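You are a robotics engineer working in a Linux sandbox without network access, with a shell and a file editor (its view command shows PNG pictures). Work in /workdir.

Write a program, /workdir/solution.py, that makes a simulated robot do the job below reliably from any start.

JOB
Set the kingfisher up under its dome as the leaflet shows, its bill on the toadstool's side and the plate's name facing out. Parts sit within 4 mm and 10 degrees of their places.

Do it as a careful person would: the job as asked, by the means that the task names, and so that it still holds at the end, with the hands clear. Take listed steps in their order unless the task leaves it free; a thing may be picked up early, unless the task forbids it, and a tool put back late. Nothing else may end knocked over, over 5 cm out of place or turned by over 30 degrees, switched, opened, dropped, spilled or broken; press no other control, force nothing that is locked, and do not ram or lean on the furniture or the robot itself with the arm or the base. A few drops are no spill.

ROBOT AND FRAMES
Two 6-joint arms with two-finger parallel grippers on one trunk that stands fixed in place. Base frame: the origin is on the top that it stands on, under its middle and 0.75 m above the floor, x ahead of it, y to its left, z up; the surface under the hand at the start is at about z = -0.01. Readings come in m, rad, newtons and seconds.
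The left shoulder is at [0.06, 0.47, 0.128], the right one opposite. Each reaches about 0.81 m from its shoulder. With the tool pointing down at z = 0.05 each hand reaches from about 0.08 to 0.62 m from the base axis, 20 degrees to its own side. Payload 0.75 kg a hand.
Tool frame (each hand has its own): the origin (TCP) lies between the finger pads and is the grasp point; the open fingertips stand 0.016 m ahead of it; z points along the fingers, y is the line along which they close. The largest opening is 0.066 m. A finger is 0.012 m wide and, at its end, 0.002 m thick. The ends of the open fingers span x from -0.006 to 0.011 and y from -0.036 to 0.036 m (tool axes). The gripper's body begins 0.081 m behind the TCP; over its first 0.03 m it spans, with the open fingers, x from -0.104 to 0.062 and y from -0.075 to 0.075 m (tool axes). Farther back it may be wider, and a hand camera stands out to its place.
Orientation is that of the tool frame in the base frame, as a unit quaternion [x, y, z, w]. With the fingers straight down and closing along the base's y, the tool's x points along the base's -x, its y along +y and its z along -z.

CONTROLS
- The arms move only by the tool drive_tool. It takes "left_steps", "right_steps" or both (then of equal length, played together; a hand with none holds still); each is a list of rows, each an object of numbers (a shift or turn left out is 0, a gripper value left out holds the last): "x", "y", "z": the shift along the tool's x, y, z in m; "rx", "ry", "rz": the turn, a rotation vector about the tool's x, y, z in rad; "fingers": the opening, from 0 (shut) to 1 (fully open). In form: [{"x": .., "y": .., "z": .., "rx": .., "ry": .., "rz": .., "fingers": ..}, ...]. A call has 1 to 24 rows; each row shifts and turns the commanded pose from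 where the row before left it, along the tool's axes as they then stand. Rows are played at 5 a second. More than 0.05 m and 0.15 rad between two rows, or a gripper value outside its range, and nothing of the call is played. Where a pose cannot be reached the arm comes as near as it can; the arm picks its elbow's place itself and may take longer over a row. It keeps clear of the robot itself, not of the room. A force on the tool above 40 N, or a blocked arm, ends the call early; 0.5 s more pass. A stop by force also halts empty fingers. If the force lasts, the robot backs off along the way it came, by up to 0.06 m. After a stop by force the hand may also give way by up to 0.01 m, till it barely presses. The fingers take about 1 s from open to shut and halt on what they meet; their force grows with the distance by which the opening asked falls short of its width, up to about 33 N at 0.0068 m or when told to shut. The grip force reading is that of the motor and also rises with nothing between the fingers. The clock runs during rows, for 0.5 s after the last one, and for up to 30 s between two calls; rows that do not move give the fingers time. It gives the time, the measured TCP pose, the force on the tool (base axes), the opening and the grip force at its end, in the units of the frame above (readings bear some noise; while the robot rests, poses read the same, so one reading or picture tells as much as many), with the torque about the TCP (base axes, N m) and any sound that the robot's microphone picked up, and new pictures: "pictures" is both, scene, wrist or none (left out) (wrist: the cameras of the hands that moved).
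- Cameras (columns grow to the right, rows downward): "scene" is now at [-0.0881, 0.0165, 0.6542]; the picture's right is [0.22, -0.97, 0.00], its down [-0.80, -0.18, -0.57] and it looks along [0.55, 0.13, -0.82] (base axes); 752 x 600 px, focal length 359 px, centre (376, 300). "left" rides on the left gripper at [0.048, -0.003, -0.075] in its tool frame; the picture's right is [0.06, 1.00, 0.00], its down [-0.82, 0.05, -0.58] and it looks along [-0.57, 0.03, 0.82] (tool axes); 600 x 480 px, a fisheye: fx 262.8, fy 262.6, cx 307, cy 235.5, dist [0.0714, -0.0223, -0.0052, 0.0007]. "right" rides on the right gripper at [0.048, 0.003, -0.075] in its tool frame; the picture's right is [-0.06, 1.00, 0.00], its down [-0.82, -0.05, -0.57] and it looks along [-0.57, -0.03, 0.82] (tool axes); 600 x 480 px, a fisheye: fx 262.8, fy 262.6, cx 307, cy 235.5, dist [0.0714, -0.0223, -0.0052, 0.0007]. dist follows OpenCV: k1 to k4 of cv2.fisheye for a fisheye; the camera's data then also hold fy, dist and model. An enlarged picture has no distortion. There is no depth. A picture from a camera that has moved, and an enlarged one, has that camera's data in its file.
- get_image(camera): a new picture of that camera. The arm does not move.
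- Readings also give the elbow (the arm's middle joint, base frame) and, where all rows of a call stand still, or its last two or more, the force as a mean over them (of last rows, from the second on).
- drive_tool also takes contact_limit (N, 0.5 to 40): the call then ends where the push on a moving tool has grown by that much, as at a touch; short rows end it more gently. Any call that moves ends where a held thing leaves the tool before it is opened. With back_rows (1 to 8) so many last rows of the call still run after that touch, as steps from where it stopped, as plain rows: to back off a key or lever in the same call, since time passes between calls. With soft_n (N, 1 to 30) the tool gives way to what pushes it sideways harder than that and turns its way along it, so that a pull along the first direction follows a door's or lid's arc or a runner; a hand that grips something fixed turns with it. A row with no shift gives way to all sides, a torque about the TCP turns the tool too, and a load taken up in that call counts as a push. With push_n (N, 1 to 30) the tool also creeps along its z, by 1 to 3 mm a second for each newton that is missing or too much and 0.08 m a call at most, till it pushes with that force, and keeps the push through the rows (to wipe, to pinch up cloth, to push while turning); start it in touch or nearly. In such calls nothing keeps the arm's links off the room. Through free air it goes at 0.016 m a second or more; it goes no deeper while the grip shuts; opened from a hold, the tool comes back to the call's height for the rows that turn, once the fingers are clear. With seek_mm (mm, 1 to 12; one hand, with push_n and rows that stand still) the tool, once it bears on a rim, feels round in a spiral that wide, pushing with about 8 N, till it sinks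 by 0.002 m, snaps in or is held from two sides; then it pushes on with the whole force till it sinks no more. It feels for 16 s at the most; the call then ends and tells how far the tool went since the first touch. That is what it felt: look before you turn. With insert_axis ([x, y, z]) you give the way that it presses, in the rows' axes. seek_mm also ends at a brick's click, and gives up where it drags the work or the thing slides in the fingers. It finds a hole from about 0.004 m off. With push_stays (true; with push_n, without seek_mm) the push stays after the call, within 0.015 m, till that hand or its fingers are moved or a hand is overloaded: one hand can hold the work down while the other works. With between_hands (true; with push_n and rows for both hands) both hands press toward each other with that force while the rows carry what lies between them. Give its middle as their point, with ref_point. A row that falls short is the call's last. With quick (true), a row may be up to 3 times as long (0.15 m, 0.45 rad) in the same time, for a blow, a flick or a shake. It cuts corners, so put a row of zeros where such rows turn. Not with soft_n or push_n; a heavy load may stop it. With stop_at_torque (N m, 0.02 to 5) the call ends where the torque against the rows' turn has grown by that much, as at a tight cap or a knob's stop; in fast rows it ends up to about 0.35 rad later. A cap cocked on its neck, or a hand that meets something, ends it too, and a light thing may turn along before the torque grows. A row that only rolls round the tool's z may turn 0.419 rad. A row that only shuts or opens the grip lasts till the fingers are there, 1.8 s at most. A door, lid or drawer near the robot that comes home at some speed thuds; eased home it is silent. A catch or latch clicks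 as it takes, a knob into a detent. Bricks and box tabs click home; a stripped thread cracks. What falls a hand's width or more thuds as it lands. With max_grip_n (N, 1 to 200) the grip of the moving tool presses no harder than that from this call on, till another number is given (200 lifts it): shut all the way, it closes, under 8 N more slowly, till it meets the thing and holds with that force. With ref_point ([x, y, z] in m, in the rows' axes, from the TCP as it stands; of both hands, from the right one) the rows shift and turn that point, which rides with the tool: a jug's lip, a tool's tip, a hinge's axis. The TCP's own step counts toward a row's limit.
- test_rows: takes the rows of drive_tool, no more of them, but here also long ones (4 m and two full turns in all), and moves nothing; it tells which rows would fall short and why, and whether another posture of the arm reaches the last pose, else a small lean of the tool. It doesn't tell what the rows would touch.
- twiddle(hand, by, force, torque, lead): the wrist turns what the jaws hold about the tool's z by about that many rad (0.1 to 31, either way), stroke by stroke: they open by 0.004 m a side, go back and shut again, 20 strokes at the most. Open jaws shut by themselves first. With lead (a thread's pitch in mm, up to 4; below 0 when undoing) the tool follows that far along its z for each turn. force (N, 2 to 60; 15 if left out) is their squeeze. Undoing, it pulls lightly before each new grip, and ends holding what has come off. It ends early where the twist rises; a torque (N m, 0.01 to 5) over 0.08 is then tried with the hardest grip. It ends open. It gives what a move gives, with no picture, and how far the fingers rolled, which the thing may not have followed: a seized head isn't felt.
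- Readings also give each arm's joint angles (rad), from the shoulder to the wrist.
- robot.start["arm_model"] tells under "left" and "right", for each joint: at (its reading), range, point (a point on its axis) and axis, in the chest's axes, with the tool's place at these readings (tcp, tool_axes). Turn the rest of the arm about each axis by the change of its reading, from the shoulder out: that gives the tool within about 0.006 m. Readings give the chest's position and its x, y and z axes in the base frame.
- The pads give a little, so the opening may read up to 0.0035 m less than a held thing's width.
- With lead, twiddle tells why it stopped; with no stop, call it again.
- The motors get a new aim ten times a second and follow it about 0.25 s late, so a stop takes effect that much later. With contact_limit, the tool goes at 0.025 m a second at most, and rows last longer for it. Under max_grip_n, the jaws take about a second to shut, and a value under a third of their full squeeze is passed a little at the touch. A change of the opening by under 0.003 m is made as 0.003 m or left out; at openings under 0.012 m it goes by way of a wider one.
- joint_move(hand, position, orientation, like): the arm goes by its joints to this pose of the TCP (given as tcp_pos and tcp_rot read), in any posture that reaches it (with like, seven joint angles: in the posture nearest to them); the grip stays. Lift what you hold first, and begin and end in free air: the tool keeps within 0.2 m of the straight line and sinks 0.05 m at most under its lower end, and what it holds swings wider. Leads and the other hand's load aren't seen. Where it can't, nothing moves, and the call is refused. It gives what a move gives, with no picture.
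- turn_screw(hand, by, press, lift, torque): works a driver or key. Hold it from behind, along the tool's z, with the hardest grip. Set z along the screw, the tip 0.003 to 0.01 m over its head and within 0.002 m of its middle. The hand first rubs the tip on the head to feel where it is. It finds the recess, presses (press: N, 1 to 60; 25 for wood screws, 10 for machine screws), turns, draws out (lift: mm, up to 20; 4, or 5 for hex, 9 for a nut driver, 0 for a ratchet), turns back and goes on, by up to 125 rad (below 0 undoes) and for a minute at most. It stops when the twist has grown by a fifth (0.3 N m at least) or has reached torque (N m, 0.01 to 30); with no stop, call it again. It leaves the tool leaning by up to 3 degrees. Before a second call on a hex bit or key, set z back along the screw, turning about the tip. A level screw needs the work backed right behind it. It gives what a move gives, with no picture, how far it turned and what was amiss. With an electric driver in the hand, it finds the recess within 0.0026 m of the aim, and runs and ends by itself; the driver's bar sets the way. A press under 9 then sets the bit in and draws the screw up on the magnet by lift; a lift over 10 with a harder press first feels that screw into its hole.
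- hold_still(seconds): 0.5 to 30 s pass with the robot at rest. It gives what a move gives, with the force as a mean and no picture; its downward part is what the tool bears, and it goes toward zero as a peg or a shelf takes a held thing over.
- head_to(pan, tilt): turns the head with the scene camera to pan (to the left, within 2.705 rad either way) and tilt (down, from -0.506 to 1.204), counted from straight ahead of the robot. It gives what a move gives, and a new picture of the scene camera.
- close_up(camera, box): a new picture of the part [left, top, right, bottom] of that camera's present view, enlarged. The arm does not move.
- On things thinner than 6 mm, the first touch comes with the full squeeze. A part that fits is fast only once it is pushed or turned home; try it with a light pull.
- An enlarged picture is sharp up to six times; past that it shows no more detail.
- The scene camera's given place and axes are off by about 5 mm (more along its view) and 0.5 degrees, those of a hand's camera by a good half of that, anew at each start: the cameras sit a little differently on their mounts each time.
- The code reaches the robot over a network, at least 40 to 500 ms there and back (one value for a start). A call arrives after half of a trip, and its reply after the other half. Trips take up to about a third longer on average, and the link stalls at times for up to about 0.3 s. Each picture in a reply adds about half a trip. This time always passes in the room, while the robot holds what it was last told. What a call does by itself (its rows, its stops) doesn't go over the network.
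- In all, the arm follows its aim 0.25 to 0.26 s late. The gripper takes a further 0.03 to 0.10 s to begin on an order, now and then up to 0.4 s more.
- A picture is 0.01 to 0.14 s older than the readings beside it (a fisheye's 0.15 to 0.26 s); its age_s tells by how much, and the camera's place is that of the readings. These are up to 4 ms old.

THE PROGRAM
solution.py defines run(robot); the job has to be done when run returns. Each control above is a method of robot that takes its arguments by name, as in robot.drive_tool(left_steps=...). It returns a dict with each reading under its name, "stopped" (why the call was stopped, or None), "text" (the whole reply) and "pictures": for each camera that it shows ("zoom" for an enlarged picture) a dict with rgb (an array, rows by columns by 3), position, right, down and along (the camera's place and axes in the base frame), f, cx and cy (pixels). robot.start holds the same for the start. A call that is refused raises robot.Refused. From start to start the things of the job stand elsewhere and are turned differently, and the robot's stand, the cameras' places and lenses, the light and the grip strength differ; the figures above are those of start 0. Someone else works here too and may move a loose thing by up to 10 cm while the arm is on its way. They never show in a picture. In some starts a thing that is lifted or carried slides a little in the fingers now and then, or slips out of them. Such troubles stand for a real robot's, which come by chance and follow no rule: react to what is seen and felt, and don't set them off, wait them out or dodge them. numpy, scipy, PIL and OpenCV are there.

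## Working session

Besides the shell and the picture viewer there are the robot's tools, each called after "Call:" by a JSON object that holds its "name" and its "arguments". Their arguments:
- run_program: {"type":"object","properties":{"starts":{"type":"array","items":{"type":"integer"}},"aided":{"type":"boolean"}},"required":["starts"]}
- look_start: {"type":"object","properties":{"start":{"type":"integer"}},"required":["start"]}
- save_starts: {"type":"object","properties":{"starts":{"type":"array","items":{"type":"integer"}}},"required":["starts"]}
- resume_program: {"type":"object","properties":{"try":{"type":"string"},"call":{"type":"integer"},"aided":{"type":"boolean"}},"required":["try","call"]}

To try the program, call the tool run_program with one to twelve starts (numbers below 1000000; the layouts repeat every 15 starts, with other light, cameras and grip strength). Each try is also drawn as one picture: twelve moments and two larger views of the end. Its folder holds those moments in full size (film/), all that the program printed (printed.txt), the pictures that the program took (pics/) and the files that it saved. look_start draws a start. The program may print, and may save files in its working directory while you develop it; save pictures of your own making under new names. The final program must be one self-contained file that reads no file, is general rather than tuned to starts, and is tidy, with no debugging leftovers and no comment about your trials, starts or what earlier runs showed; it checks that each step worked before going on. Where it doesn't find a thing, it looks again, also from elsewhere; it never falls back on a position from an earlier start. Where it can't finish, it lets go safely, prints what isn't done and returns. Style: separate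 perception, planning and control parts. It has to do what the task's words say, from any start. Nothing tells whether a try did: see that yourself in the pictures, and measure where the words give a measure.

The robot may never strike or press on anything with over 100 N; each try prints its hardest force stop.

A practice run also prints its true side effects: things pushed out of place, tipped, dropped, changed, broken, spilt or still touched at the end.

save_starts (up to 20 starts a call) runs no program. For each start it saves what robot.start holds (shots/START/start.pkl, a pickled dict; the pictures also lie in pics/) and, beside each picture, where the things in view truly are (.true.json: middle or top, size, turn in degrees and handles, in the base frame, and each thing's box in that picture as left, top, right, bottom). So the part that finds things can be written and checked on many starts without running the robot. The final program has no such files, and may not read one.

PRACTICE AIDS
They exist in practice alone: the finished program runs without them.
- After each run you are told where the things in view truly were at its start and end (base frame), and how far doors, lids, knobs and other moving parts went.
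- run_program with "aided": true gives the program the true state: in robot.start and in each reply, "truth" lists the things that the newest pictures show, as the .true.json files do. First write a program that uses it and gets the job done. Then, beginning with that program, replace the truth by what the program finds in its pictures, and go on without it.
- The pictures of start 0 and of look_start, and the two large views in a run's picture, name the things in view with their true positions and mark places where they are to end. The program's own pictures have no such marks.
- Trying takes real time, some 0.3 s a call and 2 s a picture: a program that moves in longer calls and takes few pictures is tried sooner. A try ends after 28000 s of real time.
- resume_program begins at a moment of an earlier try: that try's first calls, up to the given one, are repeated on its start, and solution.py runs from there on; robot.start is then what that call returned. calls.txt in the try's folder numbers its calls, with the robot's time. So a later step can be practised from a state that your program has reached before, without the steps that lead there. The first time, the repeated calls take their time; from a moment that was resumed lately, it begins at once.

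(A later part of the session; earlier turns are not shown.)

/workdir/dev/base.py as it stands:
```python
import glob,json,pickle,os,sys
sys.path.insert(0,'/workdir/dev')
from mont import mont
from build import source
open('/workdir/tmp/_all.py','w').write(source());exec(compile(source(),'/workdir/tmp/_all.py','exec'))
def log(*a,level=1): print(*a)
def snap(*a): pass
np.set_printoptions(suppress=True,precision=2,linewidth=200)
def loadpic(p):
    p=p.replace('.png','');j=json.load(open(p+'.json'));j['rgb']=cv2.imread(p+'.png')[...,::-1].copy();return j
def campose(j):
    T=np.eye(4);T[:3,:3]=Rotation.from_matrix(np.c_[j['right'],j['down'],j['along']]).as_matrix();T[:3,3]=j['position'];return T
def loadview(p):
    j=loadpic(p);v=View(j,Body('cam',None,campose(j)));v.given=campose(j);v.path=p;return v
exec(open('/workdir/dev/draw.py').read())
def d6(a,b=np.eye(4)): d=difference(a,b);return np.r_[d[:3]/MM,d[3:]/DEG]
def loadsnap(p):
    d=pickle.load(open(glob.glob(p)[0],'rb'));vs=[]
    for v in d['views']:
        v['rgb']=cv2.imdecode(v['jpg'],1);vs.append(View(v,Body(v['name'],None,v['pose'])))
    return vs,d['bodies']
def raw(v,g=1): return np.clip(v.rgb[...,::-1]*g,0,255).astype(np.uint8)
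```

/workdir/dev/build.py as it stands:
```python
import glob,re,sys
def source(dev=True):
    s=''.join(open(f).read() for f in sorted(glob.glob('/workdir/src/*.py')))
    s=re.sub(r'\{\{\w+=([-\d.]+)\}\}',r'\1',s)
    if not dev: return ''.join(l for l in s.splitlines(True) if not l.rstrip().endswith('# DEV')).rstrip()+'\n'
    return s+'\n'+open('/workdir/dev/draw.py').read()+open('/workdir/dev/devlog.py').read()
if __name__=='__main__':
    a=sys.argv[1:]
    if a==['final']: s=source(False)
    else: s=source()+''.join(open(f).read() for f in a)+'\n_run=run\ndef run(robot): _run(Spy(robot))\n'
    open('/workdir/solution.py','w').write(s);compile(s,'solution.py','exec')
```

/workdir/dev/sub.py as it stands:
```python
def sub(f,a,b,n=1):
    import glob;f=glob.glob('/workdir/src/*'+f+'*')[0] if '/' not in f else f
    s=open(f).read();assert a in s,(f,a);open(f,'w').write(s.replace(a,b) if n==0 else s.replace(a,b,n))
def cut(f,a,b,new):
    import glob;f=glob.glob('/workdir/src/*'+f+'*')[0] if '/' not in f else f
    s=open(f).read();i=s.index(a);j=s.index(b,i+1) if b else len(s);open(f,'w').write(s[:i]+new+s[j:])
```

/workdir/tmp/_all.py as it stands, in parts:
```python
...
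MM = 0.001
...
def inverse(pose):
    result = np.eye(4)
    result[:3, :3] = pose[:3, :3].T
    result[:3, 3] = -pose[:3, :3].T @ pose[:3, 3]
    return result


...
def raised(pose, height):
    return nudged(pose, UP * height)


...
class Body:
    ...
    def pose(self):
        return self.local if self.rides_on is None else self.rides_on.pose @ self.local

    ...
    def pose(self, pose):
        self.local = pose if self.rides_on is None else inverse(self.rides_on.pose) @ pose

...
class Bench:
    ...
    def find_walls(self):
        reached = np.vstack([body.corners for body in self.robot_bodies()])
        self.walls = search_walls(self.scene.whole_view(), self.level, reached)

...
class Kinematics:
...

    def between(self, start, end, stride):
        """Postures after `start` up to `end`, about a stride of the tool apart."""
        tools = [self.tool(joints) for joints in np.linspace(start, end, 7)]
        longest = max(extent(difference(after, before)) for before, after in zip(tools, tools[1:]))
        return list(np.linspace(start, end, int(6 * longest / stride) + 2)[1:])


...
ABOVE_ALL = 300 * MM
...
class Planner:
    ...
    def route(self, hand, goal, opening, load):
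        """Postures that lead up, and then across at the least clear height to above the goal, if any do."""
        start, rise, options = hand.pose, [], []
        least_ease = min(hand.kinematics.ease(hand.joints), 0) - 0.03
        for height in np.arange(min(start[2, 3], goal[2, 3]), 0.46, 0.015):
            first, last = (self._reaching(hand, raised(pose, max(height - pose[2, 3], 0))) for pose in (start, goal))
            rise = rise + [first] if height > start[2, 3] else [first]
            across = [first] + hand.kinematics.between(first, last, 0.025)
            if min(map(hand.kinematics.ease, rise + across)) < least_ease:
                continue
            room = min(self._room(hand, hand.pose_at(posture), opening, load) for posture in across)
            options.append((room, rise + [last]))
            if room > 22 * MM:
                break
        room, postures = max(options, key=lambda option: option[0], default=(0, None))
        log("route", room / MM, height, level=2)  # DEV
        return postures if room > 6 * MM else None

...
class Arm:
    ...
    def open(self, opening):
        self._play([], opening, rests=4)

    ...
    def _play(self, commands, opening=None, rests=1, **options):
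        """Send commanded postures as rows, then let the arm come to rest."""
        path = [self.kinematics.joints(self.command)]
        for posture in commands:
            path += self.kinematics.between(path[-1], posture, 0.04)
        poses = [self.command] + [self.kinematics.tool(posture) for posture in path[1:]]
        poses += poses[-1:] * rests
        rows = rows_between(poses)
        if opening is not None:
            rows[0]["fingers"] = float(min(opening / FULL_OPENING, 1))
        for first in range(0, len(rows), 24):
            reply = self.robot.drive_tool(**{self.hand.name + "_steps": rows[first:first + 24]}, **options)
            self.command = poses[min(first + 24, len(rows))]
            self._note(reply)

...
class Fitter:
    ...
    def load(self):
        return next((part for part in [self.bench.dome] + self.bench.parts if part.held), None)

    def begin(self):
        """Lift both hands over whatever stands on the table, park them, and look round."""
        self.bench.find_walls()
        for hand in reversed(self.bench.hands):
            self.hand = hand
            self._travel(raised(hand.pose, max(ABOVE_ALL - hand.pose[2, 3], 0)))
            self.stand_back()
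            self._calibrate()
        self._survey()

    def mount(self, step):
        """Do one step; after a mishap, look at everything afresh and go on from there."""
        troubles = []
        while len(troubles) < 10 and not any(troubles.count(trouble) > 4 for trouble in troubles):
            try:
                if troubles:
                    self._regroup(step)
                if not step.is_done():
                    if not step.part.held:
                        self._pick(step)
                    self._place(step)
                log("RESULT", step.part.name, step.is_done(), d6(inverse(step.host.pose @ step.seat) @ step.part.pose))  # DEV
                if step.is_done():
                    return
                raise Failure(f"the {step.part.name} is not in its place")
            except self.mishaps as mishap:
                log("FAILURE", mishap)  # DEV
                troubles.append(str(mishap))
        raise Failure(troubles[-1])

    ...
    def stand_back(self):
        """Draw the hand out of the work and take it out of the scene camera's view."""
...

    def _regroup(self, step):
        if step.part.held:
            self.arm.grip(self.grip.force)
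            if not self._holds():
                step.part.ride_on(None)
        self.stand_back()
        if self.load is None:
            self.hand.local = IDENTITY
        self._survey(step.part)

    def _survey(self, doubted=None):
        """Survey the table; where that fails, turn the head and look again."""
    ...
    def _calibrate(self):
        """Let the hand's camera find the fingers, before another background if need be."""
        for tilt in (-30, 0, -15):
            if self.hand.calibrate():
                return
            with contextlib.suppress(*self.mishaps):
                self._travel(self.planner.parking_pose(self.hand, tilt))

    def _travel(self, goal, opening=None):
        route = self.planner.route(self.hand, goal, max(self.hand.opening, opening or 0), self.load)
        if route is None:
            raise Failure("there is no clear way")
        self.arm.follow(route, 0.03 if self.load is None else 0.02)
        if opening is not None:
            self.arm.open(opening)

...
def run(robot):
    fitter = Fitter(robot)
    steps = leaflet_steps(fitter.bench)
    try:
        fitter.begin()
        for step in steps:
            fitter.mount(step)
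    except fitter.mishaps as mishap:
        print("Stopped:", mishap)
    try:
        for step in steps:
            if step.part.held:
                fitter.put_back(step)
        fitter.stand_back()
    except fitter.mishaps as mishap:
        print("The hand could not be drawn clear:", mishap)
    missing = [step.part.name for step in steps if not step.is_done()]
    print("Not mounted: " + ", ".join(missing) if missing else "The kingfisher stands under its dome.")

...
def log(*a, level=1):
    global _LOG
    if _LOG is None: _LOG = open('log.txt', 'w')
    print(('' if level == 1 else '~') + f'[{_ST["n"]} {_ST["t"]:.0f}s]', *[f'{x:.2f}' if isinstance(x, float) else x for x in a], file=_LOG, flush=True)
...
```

Call:
{"name": "run_program", "arguments": {"starts": [52,55,56,57,58,59,60,61,62,63,64,65]}}

```text
start 52: the program ran to its end; ended at 480 s after 277 calls; force stops 0; side effects: none; picture: runs/034_start52/film.png
truly, at the start (base frame, m): stump middle [0.112, 0.331, 0.031], turned -82.0 degrees; bulrush middle [0.234, 0.348, 0.066], turned -48.0 degrees; bulrush middle [0.274, 0.303, 0.066], turned -48.0 degrees; toadstool middle [0.314, 0.259, 0.032], turned -48.0 degrees; wired kingfisher middle [0.121, 0.272, 0.05], turned -82.0 degrees; kingfisher plate middle [0.133, 0.182, 0.027], turned -82.0 degrees; knobbed dome middle [0.242, -0.138, 0.093], turned -106.0 degrees; groundwork block middle [0.274, 0.303, 0.011], turned -48.0 degrees; bird block middle [0.123, 0.256, 0.011], turned -82.0 degrees
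truly, at the end (base frame, m): stump middle [0.318, 0.061, 0.037], turned -87.0 degrees; bulrush middle [0.355, 0.043, 0.072], turned -68.0 degrees; bulrush middle [0.353, 0.091, 0.072], turned -55.0 degrees; toadstool middle [0.279, 0.085, 0.038], turned -73.0 degrees; wired kingfisher middle [0.317, 0.076, 0.088], turned -87.0 degrees; kingfisher plate middle [0.24, 0.063, 0.026], turned -87.0 degrees; knobbed dome middle [0.317, 0.067, 0.116], turned -98.0 degrees; groundwork block middle [0.273, 0.301, 0.011], turned -48.0 degrees
The kingfisher stands under its dome.

start 55: the program ran to its end; ended at 476 s after 303 calls; force stops 0; side effects: none; picture: runs/034_start55/film.png
truly, at the start (base frame, m): stump middle [0.189, 0.361, 0.031], turned -90.0 degrees; bulrush middle [0.375, 0.385, 0.065], turned -124.0 degrees; bulrush middle [0.341, 0.336, 0.065], turned -124.0 degrees; toadstool middle [0.307, 0.286, 0.032], turned -124.0 degrees; wired kingfisher middle [0.189, 0.302, 0.05], turned -90.0 degrees; kingfisher plate middle [0.188, 0.211, 0.027], turned -90.0 degrees; knobbed dome middle [0.285, -0.086, 0.093], turned -78.0 degrees; groundwork block middle [0.341, 0.336, 0.01], turned -124.0 degrees; bird block middle [0.189, 0.286, 0.01], turned -90.0 degrees; kingfisher leaflet middle [0.578, 0.112, 0.131], turned -101.0 degrees; mossy plinth middle [0.323, 0.117, 0.013], turned -95.0 degrees
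truly, at the end (base frame, m): stump middle [0.323, 0.111, 0.037], turned -95.0 degrees; bulrush middle [0.357, 0.088, 0.071], turned -154.0 degrees; bulrush middle [0.361, 0.136, 0.071], turned -140.0 degrees; toadstool middle [0.287, 0.141, 0.038], turned -140.0 degrees; wired kingfisher middle [0.324, 0.127, 0.088], turned -95.0 degrees; kingfisher plate middle [0.245, 0.125, 0.026], turned -95.0 degrees; knobbed dome middle [0.323, 0.116, 0.116], turned -80.0 degrees; groundwork block middle [0.341, 0.335, 0.01], turned -124.0 degrees; bird block middle [0.189, 0.286, 0.01], turned -90.0 degrees
The kingfisher stands under its dome.

start 56: the program ran to its end; ended at 517 s after 351 calls; force stops 0; side effects: none; picture: runs/034_start56/film.png
truly, at the start (base frame, m): stump middle [0.206, 0.464, 0.029], turned -82.0 degrees; bulrush middle [0.336, 0.422, 0.064], turned -87.0 degrees; bulrush middle [0.339, 0.363, 0.064], turned -87.0 degrees; toadstool middle [0.342, 0.303, 0.03], turned -87.0 degrees; wired kingfisher middle [0.213, 0.405, 0.048], turned -82.0 degrees; kingfisher plate middle [0.225, 0.315, 0.025], turned -82.0 degrees; knobbed dome middle [0.284, -0.04, 0.091], turned -81.0 degrees; bird block middle [0.215, 0.39, 0.009], turned -82.0 degrees; groundwork block middle [0.339, 0.363, 0.009], turned -87.0 degrees; mossy plinth middle [0.284, 0.156, 0.012], turned -84.0 degrees; kingfisher leaflet middle [0.593, 0.25, 0.129], turned -79.0 degrees
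truly, at the end (base frame, m): stump middle [0.285, 0.15, 0.035], turned -84.0 degrees; bulrush middle [0.323, 0.134, 0.07], turned -129.0 degrees; bulrush middle [0.318, 0.182, 0.07], turned -113.0 degrees; toadstool middle [0.244, 0.172, 0.036], turned -114.0 degrees; wired kingfisher middle [0.283, 0.166, 0.086], turned -84.0 degrees; kingfisher plate middle [0.207, 0.148, 0.024], turned -84.0 degrees; knobbed dome middle [0.284, 0.155, 0.114], turned -61.0 degrees; bird block middle [0.214, 0.396, 0.009], turned -82.0 degrees; groundwork block middle [0.337, 0.361, 0.009], turned -87.0 degrees
The kingfisher stands under its dome.

start 57: the program ran to its end; ended at 419 s after 288 calls; force stops 0; side effects: none; picture: runs/034_start57/film.png
truly, at the start (base frame, m): stump middle [0.135, 0.273, 0.029], turned -90.0 degrees; bulrush middle [0.306, 0.347, 0.064], turned -81.0 degrees; bulrush middle [0.316, 0.288, 0.064], turned -81.0 degrees; toadstool middle [0.325, 0.228, 0.03], turned -81.0 degrees; wired kingfisher middle [0.135, 0.213, 0.048], turned -90.0 degrees; kingfisher plate middle [0.135, 0.123, 0.025], turned -90.0 degrees; knobbed dome middle [0.251, -0.141, 0.091], turned -75.0 degrees; groundwork block middle [0.316, 0.288, 0.009], turned -81.0 degrees; bird block middle [0.135, 0.198, 0.009], turned -90.0 degrees; kingfisher leaflet middle [0.542, 0.185, 0.129], turned -97.0 degrees; mossy plinth middle [0.302, 0.078, 0.012], turned -85.0 degrees
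truly, at the end (base frame, m): stump middle [0.303, 0.072, 0.035], turned -86.0 degrees; bulrush middle [0.34, 0.054, 0.07], turned -116.0 degrees; bulrush middle [0.336, 0.102, 0.07], turned -101.0 degrees; toadstool middle [0.262, 0.094, 0.036], turned -100.0 degrees; wired kingfisher middle [0.301, 0.088, 0.086], turned -86.0 degrees; kingfisher plate middle [0.224, 0.07, 0.024], turned -85.0 degrees; knobbed dome middle [0.303, 0.078, 0.114], turned -85.0 degrees; groundwork block middle [0.315, 0.288, 0.009], turned -81.0 degrees
The kingfisher stands under its dome.

start 58: the program ran to its end; ended at 440 s after 286 calls; force stops 0; side effects: none; picture: runs/034_start58/film.png
truly, at the start (base frame, m): stump middle [0.139, 0.291, 0.031], turned -103.0 degrees; bulrush middle [0.319, 0.295, 0.065], turned -53.0 degrees; bulrush middle [0.355, 0.247, 0.065], turned -53.0 degrees; toadstool middle [0.392, 0.199, 0.032], turned -53.0 degrees; wired kingfisher middle [0.126, 0.234, 0.05], turned -103.0 degrees; kingfisher plate middle [0.106, 0.145, 0.027], turned -103.0 degrees; knobbed dome middle [0.236, -0.162, 0.093], turned -79.0 degrees; groundwork block middle [0.355, 0.247, 0.01], turned -53.0 degrees; bird block middle [0.122, 0.218, 0.01], turned -103.0 degrees
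truly, at the end (base frame, m): stump middle [0.315, 0.025, 0.037], turned -88.0 degrees; bulrush middle [0.352, 0.007, 0.071], turned -72.0 degrees; bulrush middle [0.351, 0.054, 0.071], turned -72.0 degrees; toadstool middle [0.277, 0.05, 0.038], turned -88.0 degrees; wired kingfisher middle [0.315, 0.041, 0.088], turned -88.0 degrees; kingfisher plate middle [0.238, 0.029, 0.026], turned -89.0 degrees; knobbed dome middle [0.317, 0.031, 0.116], turned -79.0 degrees; groundwork block middle [0.354, 0.248, 0.01], turned -52.0 degrees
The kingfisher stands under its dome.

start 59: the program ran to its end; ended at 512 s after 325 calls; force stops 0; side effects: none; picture: runs/034_start59/film.png
truly, at the start (base frame, m): stump middle [0.219, 0.452, 0.032], turned -76.0 degrees; bulrush middle [0.464, 0.429, 0.067], turned -127.0 degrees; bulrush middle [0.428, 0.381, 0.067], turned -127.0 degrees; toadstool middle [0.393, 0.333, 0.033], turned -127.0 degrees; wired kingfisher middle [0.233, 0.395, 0.051], turned -76.0 degrees; kingfisher plate middle [0.255, 0.307, 0.028], turned -76.0 degrees; knobbed dome middle [0.28, -0.055, 0.094], turned -86.0 degrees; bird block middle [0.237, 0.379, 0.012], turned -76.0 degrees; groundwork block middle [0.428, 0.381, 0.012], turned -127.0 degrees; mossy plinth middle [0.333, 0.145, 0.015], turned -91.0 degrees; kingfisher leaflet middle [0.633, 0.239, 0.132], turned -88.0 degrees
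truly, at the end (base frame, m): stump middle [0.333, 0.14, 0.038], turned -91.0 degrees; bulrush middle [0.369, 0.119, 0.073], turned -165.0 degrees; bulrush middle [0.37, 0.167, 0.073], turned -167.0 degrees; toadstool middle [0.296, 0.166, 0.039], turned -166.0 degrees; wired kingfisher middle [0.333, 0.155, 0.089], turned -91.0 degrees; kingfisher plate middle [0.256, 0.147, 0.027], turned -90.0 degrees; knobbed dome middle [0.332, 0.146, 0.117], turned -58.0 degrees; bird block middle [0.236, 0.381, 0.012], turned -76.0 degrees; groundwork block middle [0.427, 0.38, 0.012], turned -127.0 degrees
The kingfisher stands under its dome.

start 60: the program ran to its end; ended at 545 s after 317 calls; force stops 0; side effects: none; picture: runs/034_start60/film.png
truly, at the start (base frame, m): stump middle [0.17, 0.345, 0.023], turned -101.0 degrees; bulrush middle [0.326, 0.369, 0.057], turned -109.0 degrees; bulrush middle [0.306, 0.312, 0.057], turned -109.0 degrees; toadstool middle [0.287, 0.255, 0.024], turned -109.0 degrees; wired kingfisher middle [0.159, 0.287, 0.042], turned -101.0 degrees; kingfisher plate middle [0.142, 0.197, 0.019], turned -101.0 degrees; knobbed dome middle [0.246, -0.123, 0.085], turned -120.0 degrees; groundwork block middle [0.306, 0.312, 0.002], turned -109.0 degrees; bird block middle [0.156, 0.271, 0.002], turned -101.0 degrees; mossy plinth middle [0.335, 0.099, 0.005], turned -94.0 degrees; kingfisher leaflet middle [0.595, 0.097, 0.123], turned -84.0 degrees
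truly, at the end (base frame, m): stump middle [0.335, 0.093, 0.029], turned -94.0 degrees; bulrush middle [0.369, 0.071, 0.063], turned -138.0 degrees; bulrush middle [0.372, 0.119, 0.063], turned -124.0 degrees; toadstool middle [0.298, 0.122, 0.03], turned -123.0 degrees; wired kingfisher middle [0.336, 0.109, 0.08], turned -94.0 degrees; kingfisher plate middle [0.257, 0.104, 0.018], turned -94.0 degrees; knobbed dome middle [0.336, 0.099, 0.108], turned -107.0 degrees; groundwork block middle [0.307, 0.312, 0.002], turned -109.0 degrees; bird block middle [0.155, 0.272, 0.002], turned -101.0 degrees
The kingfisher stands under its dome.

start 61: the program ran to its end; ended at 516 s after 329 calls; force stops 0; side effects: none; picture: runs/034_start61/film.png
truly, at the start (base frame, m): stump middle [0.248, 0.455, 0.03], turned -90.0 degrees; bulrush middle [0.367, 0.389, 0.064], turned -94.0 degrees; bulrush middle [0.363, 0.329, 0.064], turned -94.0 degrees; toadstool middle [0.36, 0.269, 0.031], turned -94.0 degrees; wired kingfisher middle [0.248, 0.395, 0.049], turned -90.0 degrees; kingfisher plate middle [0.248, 0.305, 0.026], turned -90.0 degrees; knobbed dome middle [0.272, -0.092, 0.092], turned -129.0 degrees; bird block middle [0.248, 0.38, 0.009], turned -90.0 degrees; groundwork block middle [0.363, 0.329, 0.009], turned -94.0 degrees; mossy plinth middle [0.333, 0.118, 0.012], turned -92.0 degrees; kingfisher leaflet middle [0.617, 0.22, 0.13], turned -111.0 degrees
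truly, at the end (base frame, m): stump middle [0.333, 0.111, 0.036], turned -93.0 degrees; bulrush middle [0.368, 0.09, 0.07], turned -123.0 degrees; bulrush middle [0.37, 0.138, 0.07], turned -123.0 degrees; toadstool middle [0.296, 0.14, 0.037], turned -107.0 degrees; wired kingfisher middle [0.334, 0.127, 0.087], turned -93.0 degrees; kingfisher plate middle [0.255, 0.121, 0.025], turned -92.0 degrees; knobbed dome middle [0.334, 0.116, 0.115], turned -113.0 degrees; bird block middle [0.248, 0.381, 0.009], turned -90.0 degrees; groundwork block middle [0.362, 0.329, 0.009], turned -94.0 degrees
The kingfisher stands under its dome.

start 62: the program ran to its end; ended at 7 s after 5 calls; force stops 0; side effects: none; picture: runs/034_start62/film.png
truly, at the start (base frame, m): stump middle [0.216, 0.459, 0.025], turned -110.0 degrees; bulrush middle [0.382, 0.413, 0.06], turned -91.0 degrees; bulrush middle [0.381, 0.353, 0.06], turned -91.0 degrees; toadstool middle [0.38, 0.293, 0.026], turned -91.0 degrees; wired kingfisher middle [0.196, 0.404, 0.045], turned -110.0 degrees; kingfisher plate middle [0.164, 0.319, 0.021], turned -110.0 degrees; knobbed dome middle [0.259, -0.097, 0.087], turned -64.0 degrees; bird block middle [0.19, 0.389, 0.005], turned -110.0 degrees; groundwork block middle [0.381, 0.353, 0.005], turned -91.0 degrees; mossy plinth middle [0.302, 0.146, 0.008], turned -90.0 degrees; kingfisher leaflet middle [0.539, 0.218, 0.125], turned -89.0 degrees
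truly, at the end (base frame, m): stump middle [0.216, 0.459, 0.025], turned -110.0 degrees; bulrush middle [0.382, 0.413, 0.06], turned -91.0 degrees; bulrush middle [0.381, 0.353, 0.06], turned -91.0 degrees; toadstool middle [0.38, 0.293, 0.026], turned -91.0 degrees; wired kingfisher middle [0.196, 0.404, 0.045], turned -110.0 degrees; kingfisher plate middle [0.164, 0.319, 0.021], turned -110.0 degrees; knobbed dome middle [0.259, -0.097, 0.087], turned -64.0 degrees; bird block middle [0.19, 0.389, 0.005], turned -110.0 degrees; groundwork block middle [0.381, 0.353, 0.005], turned -91.0 degrees; mossy plinth middle [0.302, 0.146, 0.008], turned -90.0 degrees; kingfisher leaflet middle [0.539, 0.218, 0.125], turned -89.0 degrees
Stopped: the arm was stopped: out of reach
Not mounted: stump, bulrush, bulrush, toadstool, bird, plate, dome

start 63: the program ran to its end; ended at 439 s after 312 calls; force stops 0; side effects: none; picture: runs/034_start63/film.png
truly, at the start (base frame, m): stump middle [0.24, 0.448, 0.024], turned -94.0 degrees; bulrush middle [0.377, 0.404, 0.058], turned -94.0 degrees; bulrush middle [0.373, 0.344, 0.058], turned -94.0 degrees; toadstool middle [0.369, 0.285, 0.025], turned -94.0 degrees; wired kingfisher middle [0.236, 0.389, 0.043], turned -94.0 degrees; kingfisher plate middle [0.229, 0.298, 0.02], turned -94.0 degrees; knobbed dome middle [0.268, -0.046, 0.086], turned -85.0 degrees; bird block middle [0.234, 0.373, 0.003], turned -94.0 degrees; groundwork block middle [0.373, 0.344, 0.003], turned -94.0 degrees; mossy plinth middle [0.335, 0.143, 0.006], turned -92.0 degrees; kingfisher leaflet middle [0.569, 0.126, 0.124], turned -84.0 degrees
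truly, at the end (base frame, m): stump middle [0.335, 0.137, 0.03], turned -91.0 degrees; bulrush middle [0.37, 0.116, 0.064], turned -122.0 degrees; bulrush middle [0.372, 0.163, 0.064], turned -122.0 degrees; toadstool middle [0.298, 0.164, 0.031], turned -106.0 degrees; wired kingfisher middle [0.335, 0.152, 0.081], turned -91.0 degrees; kingfisher plate middle [0.256, 0.146, 0.019], turned -92.0 degrees; knobbed dome middle [0.336, 0.142, 0.109], turned -68.0 degrees; bird block middle [0.234, 0.373, 0.003], turned -94.0 degrees; groundwork block middle [0.374, 0.343, 0.003], turned -93.0 degrees
Not mounted: toadstool

start 64: the simulator could not run this start; take another

start 65: the program ran to its end; ended at 444 s after 308 calls; force stops 0; side effects: none; picture: runs/034_start65/film.png
truly, at the start (base frame, m): stump middle [0.28, 0.462, 0.03], turned -100.0 degrees; bulrush middle [0.388, 0.435, 0.064], turned -86.0 degrees; bulrush middle [0.393, 0.375, 0.064], turned -86.0 degrees; toadstool middle [0.397, 0.315, 0.031], turned -86.0 degrees; wired kingfisher middle [0.27, 0.403, 0.049], turned -100.0 degrees; kingfisher plate middle [0.255, 0.314, 0.026], turned -100.0 degrees; knobbed dome middle [0.181, -0.064, 0.092], turned -85.0 degrees; bird block middle [0.268, 0.388, 0.009], turned -100.0 degrees; groundwork block middle [0.393, 0.375, 0.009], turned -86.0 degrees; mossy plinth middle [0.336, 0.118, 0.012], turned -93.0 degrees; kingfisher leaflet middle [0.588, 0.16, 0.13], turned -85.0 degrees
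truly, at the end (base frame, m): stump middle [0.336, 0.113, 0.036], turned -93.0 degrees; bulrush middle [0.371, 0.091, 0.07], turned -137.0 degrees; bulrush middle [0.374, 0.139, 0.07], turned -108.0 degrees; toadstool middle [0.3, 0.14, 0.037], turned -125.0 degrees; wired kingfisher middle [0.337, 0.128, 0.087], turned -93.0 degrees; kingfisher plate middle [0.258, 0.122, 0.025], turned -92.0 degrees; knobbed dome middle [0.338, 0.117, 0.115], turned -74.0 degrees; bird block middle [0.268, 0.389, 0.009], turned -101.0 degrees; groundwork block middle [0.393, 0.375, 0.009], turned -85.0 degrees
The kingfisher stands under its dome.
```

```bash
cd /workdir && cut -c1-700 runs/034_start62/log.txt; cat runs/034_start62/calls.txt; dev/ev 034; grep -E "toadstool" runs/034_start63/log.txt | grep -v '^~' | sed 's/np.float64//g; s/  */ /g' | tail -4 | cut -c1-200; python3 -c "
import json
for c in ('left','right'): print(json.load(open(f'runs/034_start62/pics/000_{c}.json'))['position'])"
```

```text
~[1 0s] route 15.00 0.46
~[2 3s] route 15.25 0.46
[3 5s] REPLY drive_tool {'right hand out of reach, approached as far as the arm can': 'row 7 (row 7: joint 5 at its end (1 is at the shoulder); short by 0.005 m and 0.035 rad)'}
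~[3 5s] route 30.00 0.31
1 0.3 s get_image
2 2.6 s drive_tool
3 4.7 s drive_tool
4 6.4 s drive_tool
5 7.2 s joint_move
52:
55:
56:
57:
58:|150 bird l12 #0.11 t20  <153:the bird block is not where it was>|236 dome r12 #0.24 t-45 lvv+
59:
60:
61:|239 dome l12 #0.14 t-45 lvlvllvv+
62:
63:
65:
[167 242s] toadstool sup [69 61 67] [-20.2 -37.7 1.3 -0.3 0.9 -14.2] held [ 1.2 1.2 19.2] [ -7.4 3.6 -15.3 0.9 -1.9 -6. ] 22.80 [ 0. -3. 4.]
[169 244s] toadstool sup [70 51 68] [-20.1 -37.6 0.8 -1. 1.5 -14.2] held [ 1.2 1.3 19.2] [ -7.4 3.8 -15.3 0.9 -1.9 -6. ] 22.80 [-1. 1. 9.]
[172 248s] toadstool sup [74 68 73] [-20. -38. 0.8 0.3 -0.5 -15. ] held [ -8. -10.6 60.9] [ -7.7 0.8 -15.2 1.3 -2. -5.8] 34.80 [ 1. -2. -6.]
[172 248s] RESULT toadstool True [ -0. -0. 0.8 0.3 -0.5 -15. ]
[0.2221, 0.3175, 0.4169]
[0.3492, -0.4676, 0.2802]
```

View /workdir/runs/034_start62/pics/000_scene.png

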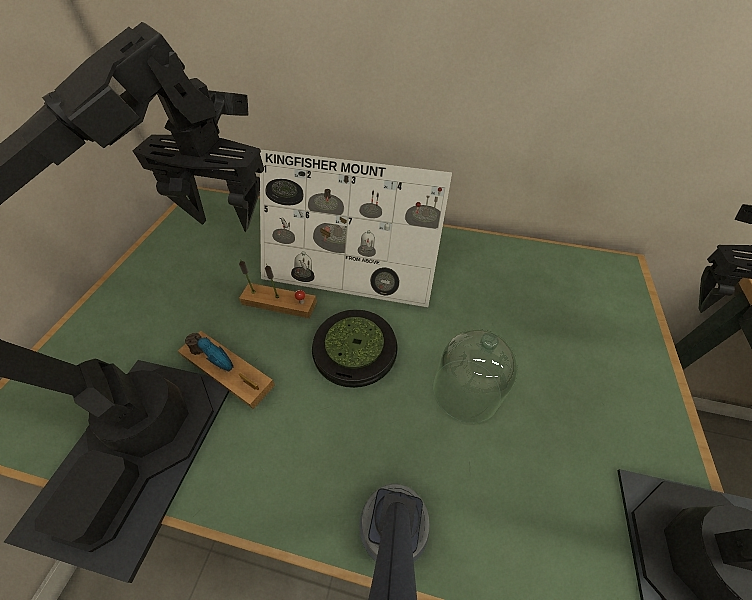

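```bash
cd /workdir && grep -n "def search_walls" -A24 src/35_search.py; grep -h "route" runs/0{25,28,29,34}_*/log.txt | awk '$4<22 {print ($1=="~[1"||$1=="~[2")?"begin":"later", int($4), $5}' | sort | uniq -c | sort -rn | head -12; python3 - <<'E'
import sys;sys.path.insert(0,'dev')
from base import *
for f in sorted(glob.glob('runs/034_start63/snap/*.pkl'))[-26:]:
    bs=dict(pickle.load(open(f,'rb'))['bodies'])
    if 'toadstool' in bs and 'plinth' in bs: print(f[-14:-4], d6(inverse(bs['plinth'])@bs['toadstool'])[2:5].round(1),end='; ')
E
```

```text
109:def search_walls(view, level, reached):
110-    """Planes (outward normal, distance) along the table's far and side edges, as a wall may stand behind any.
111-
112-    They are set back behind the points that the arms have already `reached`.
113-    """
114-    green = cv2.morphologyEx(view.mask("table"), cv2.MORPH_OPEN, np.ones((5, 5), np.uint8))
115-    patches, _ = cv2.findContours(green, cv2.RETR_EXTERNAL, cv2.CHAIN_APPROX_SIMPLE)
116-    pixels = [patch[:, 0] for patch in patches if cv2.contourArea(patch) > 1000]
117-    if not pixels:
118-        raise Failure("the table is not to be seen")
119-    hull = cv2.convexHull(np.float32(view.on_level(np.vstack(pixels), level)[:, :2]))
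120-    corners = cv2.approxPolyDP(hull, 0.015, True)[:, 0]
121-    sides = np.roll(corners, -1, 0) - corners
122-    normals = unit(sides[length(sides) > 0.2, ::-1] * (1, -1))
123-    normals = normals[normals[:, 0] > -0.3]
124-    return np.c_[normals, (np.vstack([corners, reached[:, :2]]) @ normals.T).max(0) + 15 * MM]
125-
126-
127-def search_dome(view, dome, level, others):
128-    """The likeliest poses of the dome on the table."""
129-    edges, found = EdgeMap(view, 0.8), []
130-    moves = moves_in(np.eye(4), span(50, 2), span(50, 2))
131-    table = view.mask("table").astype(np.float32)
132-    for centre in grid(np.arange(0, 0.65, 0.1), np.arange(-0.4, 0.55, 0.1), [level]).reshape(-1, 3):
133-        trace = Trace(view, Body(dome.name, dome.shape, pose_of(centre)), others)
     16 begin 15 0.46
      6 begin 14 0.46
      2 begin 18 0.46
      2 begin 17 0.46
      2 begin 16 0.46
      1 begin 19 0.46
      1 begin 17 0.45
/0205_bird [ 0.6 -0.3  0.1]; /0209_bird [ 0.3 -0.3 -0.2]; 0214_plate [ 0.3 -0.3 -0.2]; 0217_plate [ 0.3 -0.3 -0.2]; 0224_plate [ 0.3 -0.3 -0.2]; 0227_plate [ 0.3 -0.3 -0.2]; 0230_plate [ 0.3 -0.3 -0.2]; 0232_plate [ 0.4 -0.7 -0.6]; 0234_plate [-0.1  0.9  0.8]; 0240_plate [0.  1.4 0.1]; 0247_plate [0.1 1.5 0.1]; 0249_plate [-0.3  1.   0.8]; 0251_plate [-0.   1.2  0.4]; 0253_plate [0.2 0.9 0.4]; 0256_plate [0.5 0.6 0.4]; /0261_dome [0.5 0.6 0.4]; /0264_dome [0.5 0.6 0.4]; /0270_dome [0.5 0.6 0.4]; /0275_dome [0.5 0.6 0.4]; /0284_dome [ 0.2 -0.3 -0.3]; /0289_dome [ 0.3 -0.5 -0.3]; /0294_dome [ 0.5 -0.8 -1. ]; /0299_dome [ 0.4 -0.6 -0.6]; /0302_dome [ 1.2 -1.2 -2.4]; /0305_dome [ 0.7 -1.3 -2.4]; /0309_dome [ 2.9 -1.  -2. ]; 
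```

```bash
cd /workdir && python3 - <<'E'
import sys; sys.path.insert(0,'dev')
from sub import *
sub('55_plan','''            options.append((room, rise + [last]))
            if room > 22 * MM:
                break
        room, postures = max(options, key=lambda option: option[0], default=(0, None))
''','''            options.append((room, height, rise + [last]))
            if room > 22 * MM:
                break
        room, height, postures = max(options, key=lambda option: option[0] - 0.03 * option[1], default=(0, 0, None))
''')
sub('50_chain','''    def between(self''','''    def clipped(self, joints):
        """The nearest posture that keeps off the joints' ends."""
        return np.clip(joints, self.limits[:, 0] + 0.005, self.limits[:, 1] - 0.005)

    def between(self''')
sub('60_arm','self.kinematics.between(path[-1], posture, 0.04)','self.kinematics.between(path[-1], self.kinematics.clipped(posture), 0.04)')
cut('70_job','    def begin(self):','    def mount','''    def begin(self):
        """Park both hands and look round."""
        self.bench.find_walls()
        for self.hand in reversed(self.bench.hands):
            self._insist(self._rise)
            self._calibrate()
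        self._survey()

    def finish(self):
        """Take the hand away and look over the work."""
        self._insist(self.stand_back)
        self._survey()

''')
sub('70_job','''    def _regroup(self''','''    def _insist(self, action):
        """Do something, and try it again after a mishap."""
        for _ in range(2):
            with contextlib.suppress(*self.mishaps):
                return action()
            log("NOTE insisting")  # DEV
        return action()

    def _rise(self):
        """Park the hand by a way over whatever may stand on the table."""
        self._travel(raised(self.hand.pose, max(ABOVE_ALL - self.hand.pose[2, 3], 0)))
        self.stand_back()

    def _regroup(self''')
sub('70_job','''        for self.hand in reversed(self.bench.hands):
''','''        for hand in reversed(self.bench.hands):
            self.hand = hand
''')
sub('70_job','''        fitter.stand_back()
    except fitter.mishaps as mishap:
        print("The hand could not be drawn clear:", mishap)''','''        fitter.finish()
    except fitter.mishaps as mishap:
        print("Could not stand back and check the work:", mishap)
    log("FINAL", [d6(inverse(s.host.pose @ s.seat) @ s.part.pose)[:5] for s in steps])  # DEV''')
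E
python3 - <<'E'
import pickle
s=pickle.load(open('/workdir/shots/0/start.pkl','rb'))
for h in ('left','right'): print(s['arm_model'][h]['range'])
E
grep -h "REPLY" runs/0{2[0-9],3[0-4]}_*/log.txt | grep -o "joint [0-9] at its end[^}]*" | sort | uniq -c | head
```

```text
[[-3.05433, 3.05433], [-1.81514, 1.22173], [0.0, 0.0], [0.03491, 3.10669], [-3.05433, 3.05433], [-1.8326, 2.19911], [-3.05433, 3.05433]]
[[-3.05433, 3.05433], [-1.81514, 1.22173], [0.0, 0.0], [0.03491, 3.10669], [-3.05433, 3.05433], [-1.8326, 2.19911], [-3.05433, 3.05433]]
      3 joint 5 at its end (1 is at the shoulder); short by 0.004 m and 0.035 rad)', 'stops so far': '1, the hardest at 41 N'
      1 joint 5 at its end (1 is at the shoulder); short by 0.005 m and 0.035 rad)'
      1 joint 5 at its end (1 is at the shoulder); short by 0.005 m and 0.052 rad)', 'stops so far': '1, the hardest at 41 N'
      1 joint 5 at its end (1 is at the shoulder); short by 0.006 m and 0.035 rad)', 'stops so far': '1, the hardest at 41 N'
      2 joint 5 at its end (1 is at the shoulder); short by 0.008 m and 0.052 rad)', 'stops so far': '1, the hardest at 41 N'
      1 joint 5 at its end (1 is at the shoulder); short by 0.009 m and 0.017 rad)'
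      1 joint 5 at its end (1 is at the shoulder); short by 0.009 m and 0.035 rad)', 'stops so far': '1, the hardest at 41 N'
      1 joint 5 at its end (1 is at the shoulder); short by 0.012 m and 0.0 rad)'
```

```bash
cd /workdir && sed -i 's/self.limits\[:, 0\] + 0.005, self.limits\[:, 1\] - 0.005/self.limits[:, 0] + 0.02, self.limits[:, 1] - 0.02/' src/50_chain.py && python3 dev/build.py; (OMP_NUM_THREADS=1 M=0 ONLY=6 timeout 560 python3 dev/mock.py 2 2>&1 | tail -4 | cut -c1-300) & (OMP_NUM_THREADS=1 M=1 ONLY=56 timeout 560 python3 dev/mock.py 11 2>&1 | tail -4 | cut -c1-300); wait; grep -h -E "route|FINAL" runs/m0_mock/log.txt | cut -c1-200 | sed -n '1,4p;$p'; python3 dev/build.py
```

```text
The kingfisher stands under its dome.
[1, 1, 1, 1, 1, 1, 1] 62 calls 19 s
== m0_mock
 | 16 dome l12 #0.22 t-45 lvv+
The kingfisher stands under its dome.
[1, 1, 1, 1, 1, 1, 1] 245 calls 128 s
== m1_mock
 | 16 plate l12 #0.22 t10 llvv <49:the plate is not where it was> | 64 plate l12 #3.11 t-96  (77:lay down)- <83:the plate is not in its place> | 98 plate l12 #3.64 t-104  (111:lay down)- <116:the plate is not in its place> | 131 plate l12 #1.54 t-48 lvv- <161:the plate is not in its place> | 172 pla
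~[1 0s] route 30.00 0.20
~[2 0s] route 31.82 0.30
~[5 0s] route 30.00 0.32
~[6 0s] route 30.00 0.31
[62 0s] FINAL [array([ 0.2, -0.4, -0.4, -0. , -0. ])]
```

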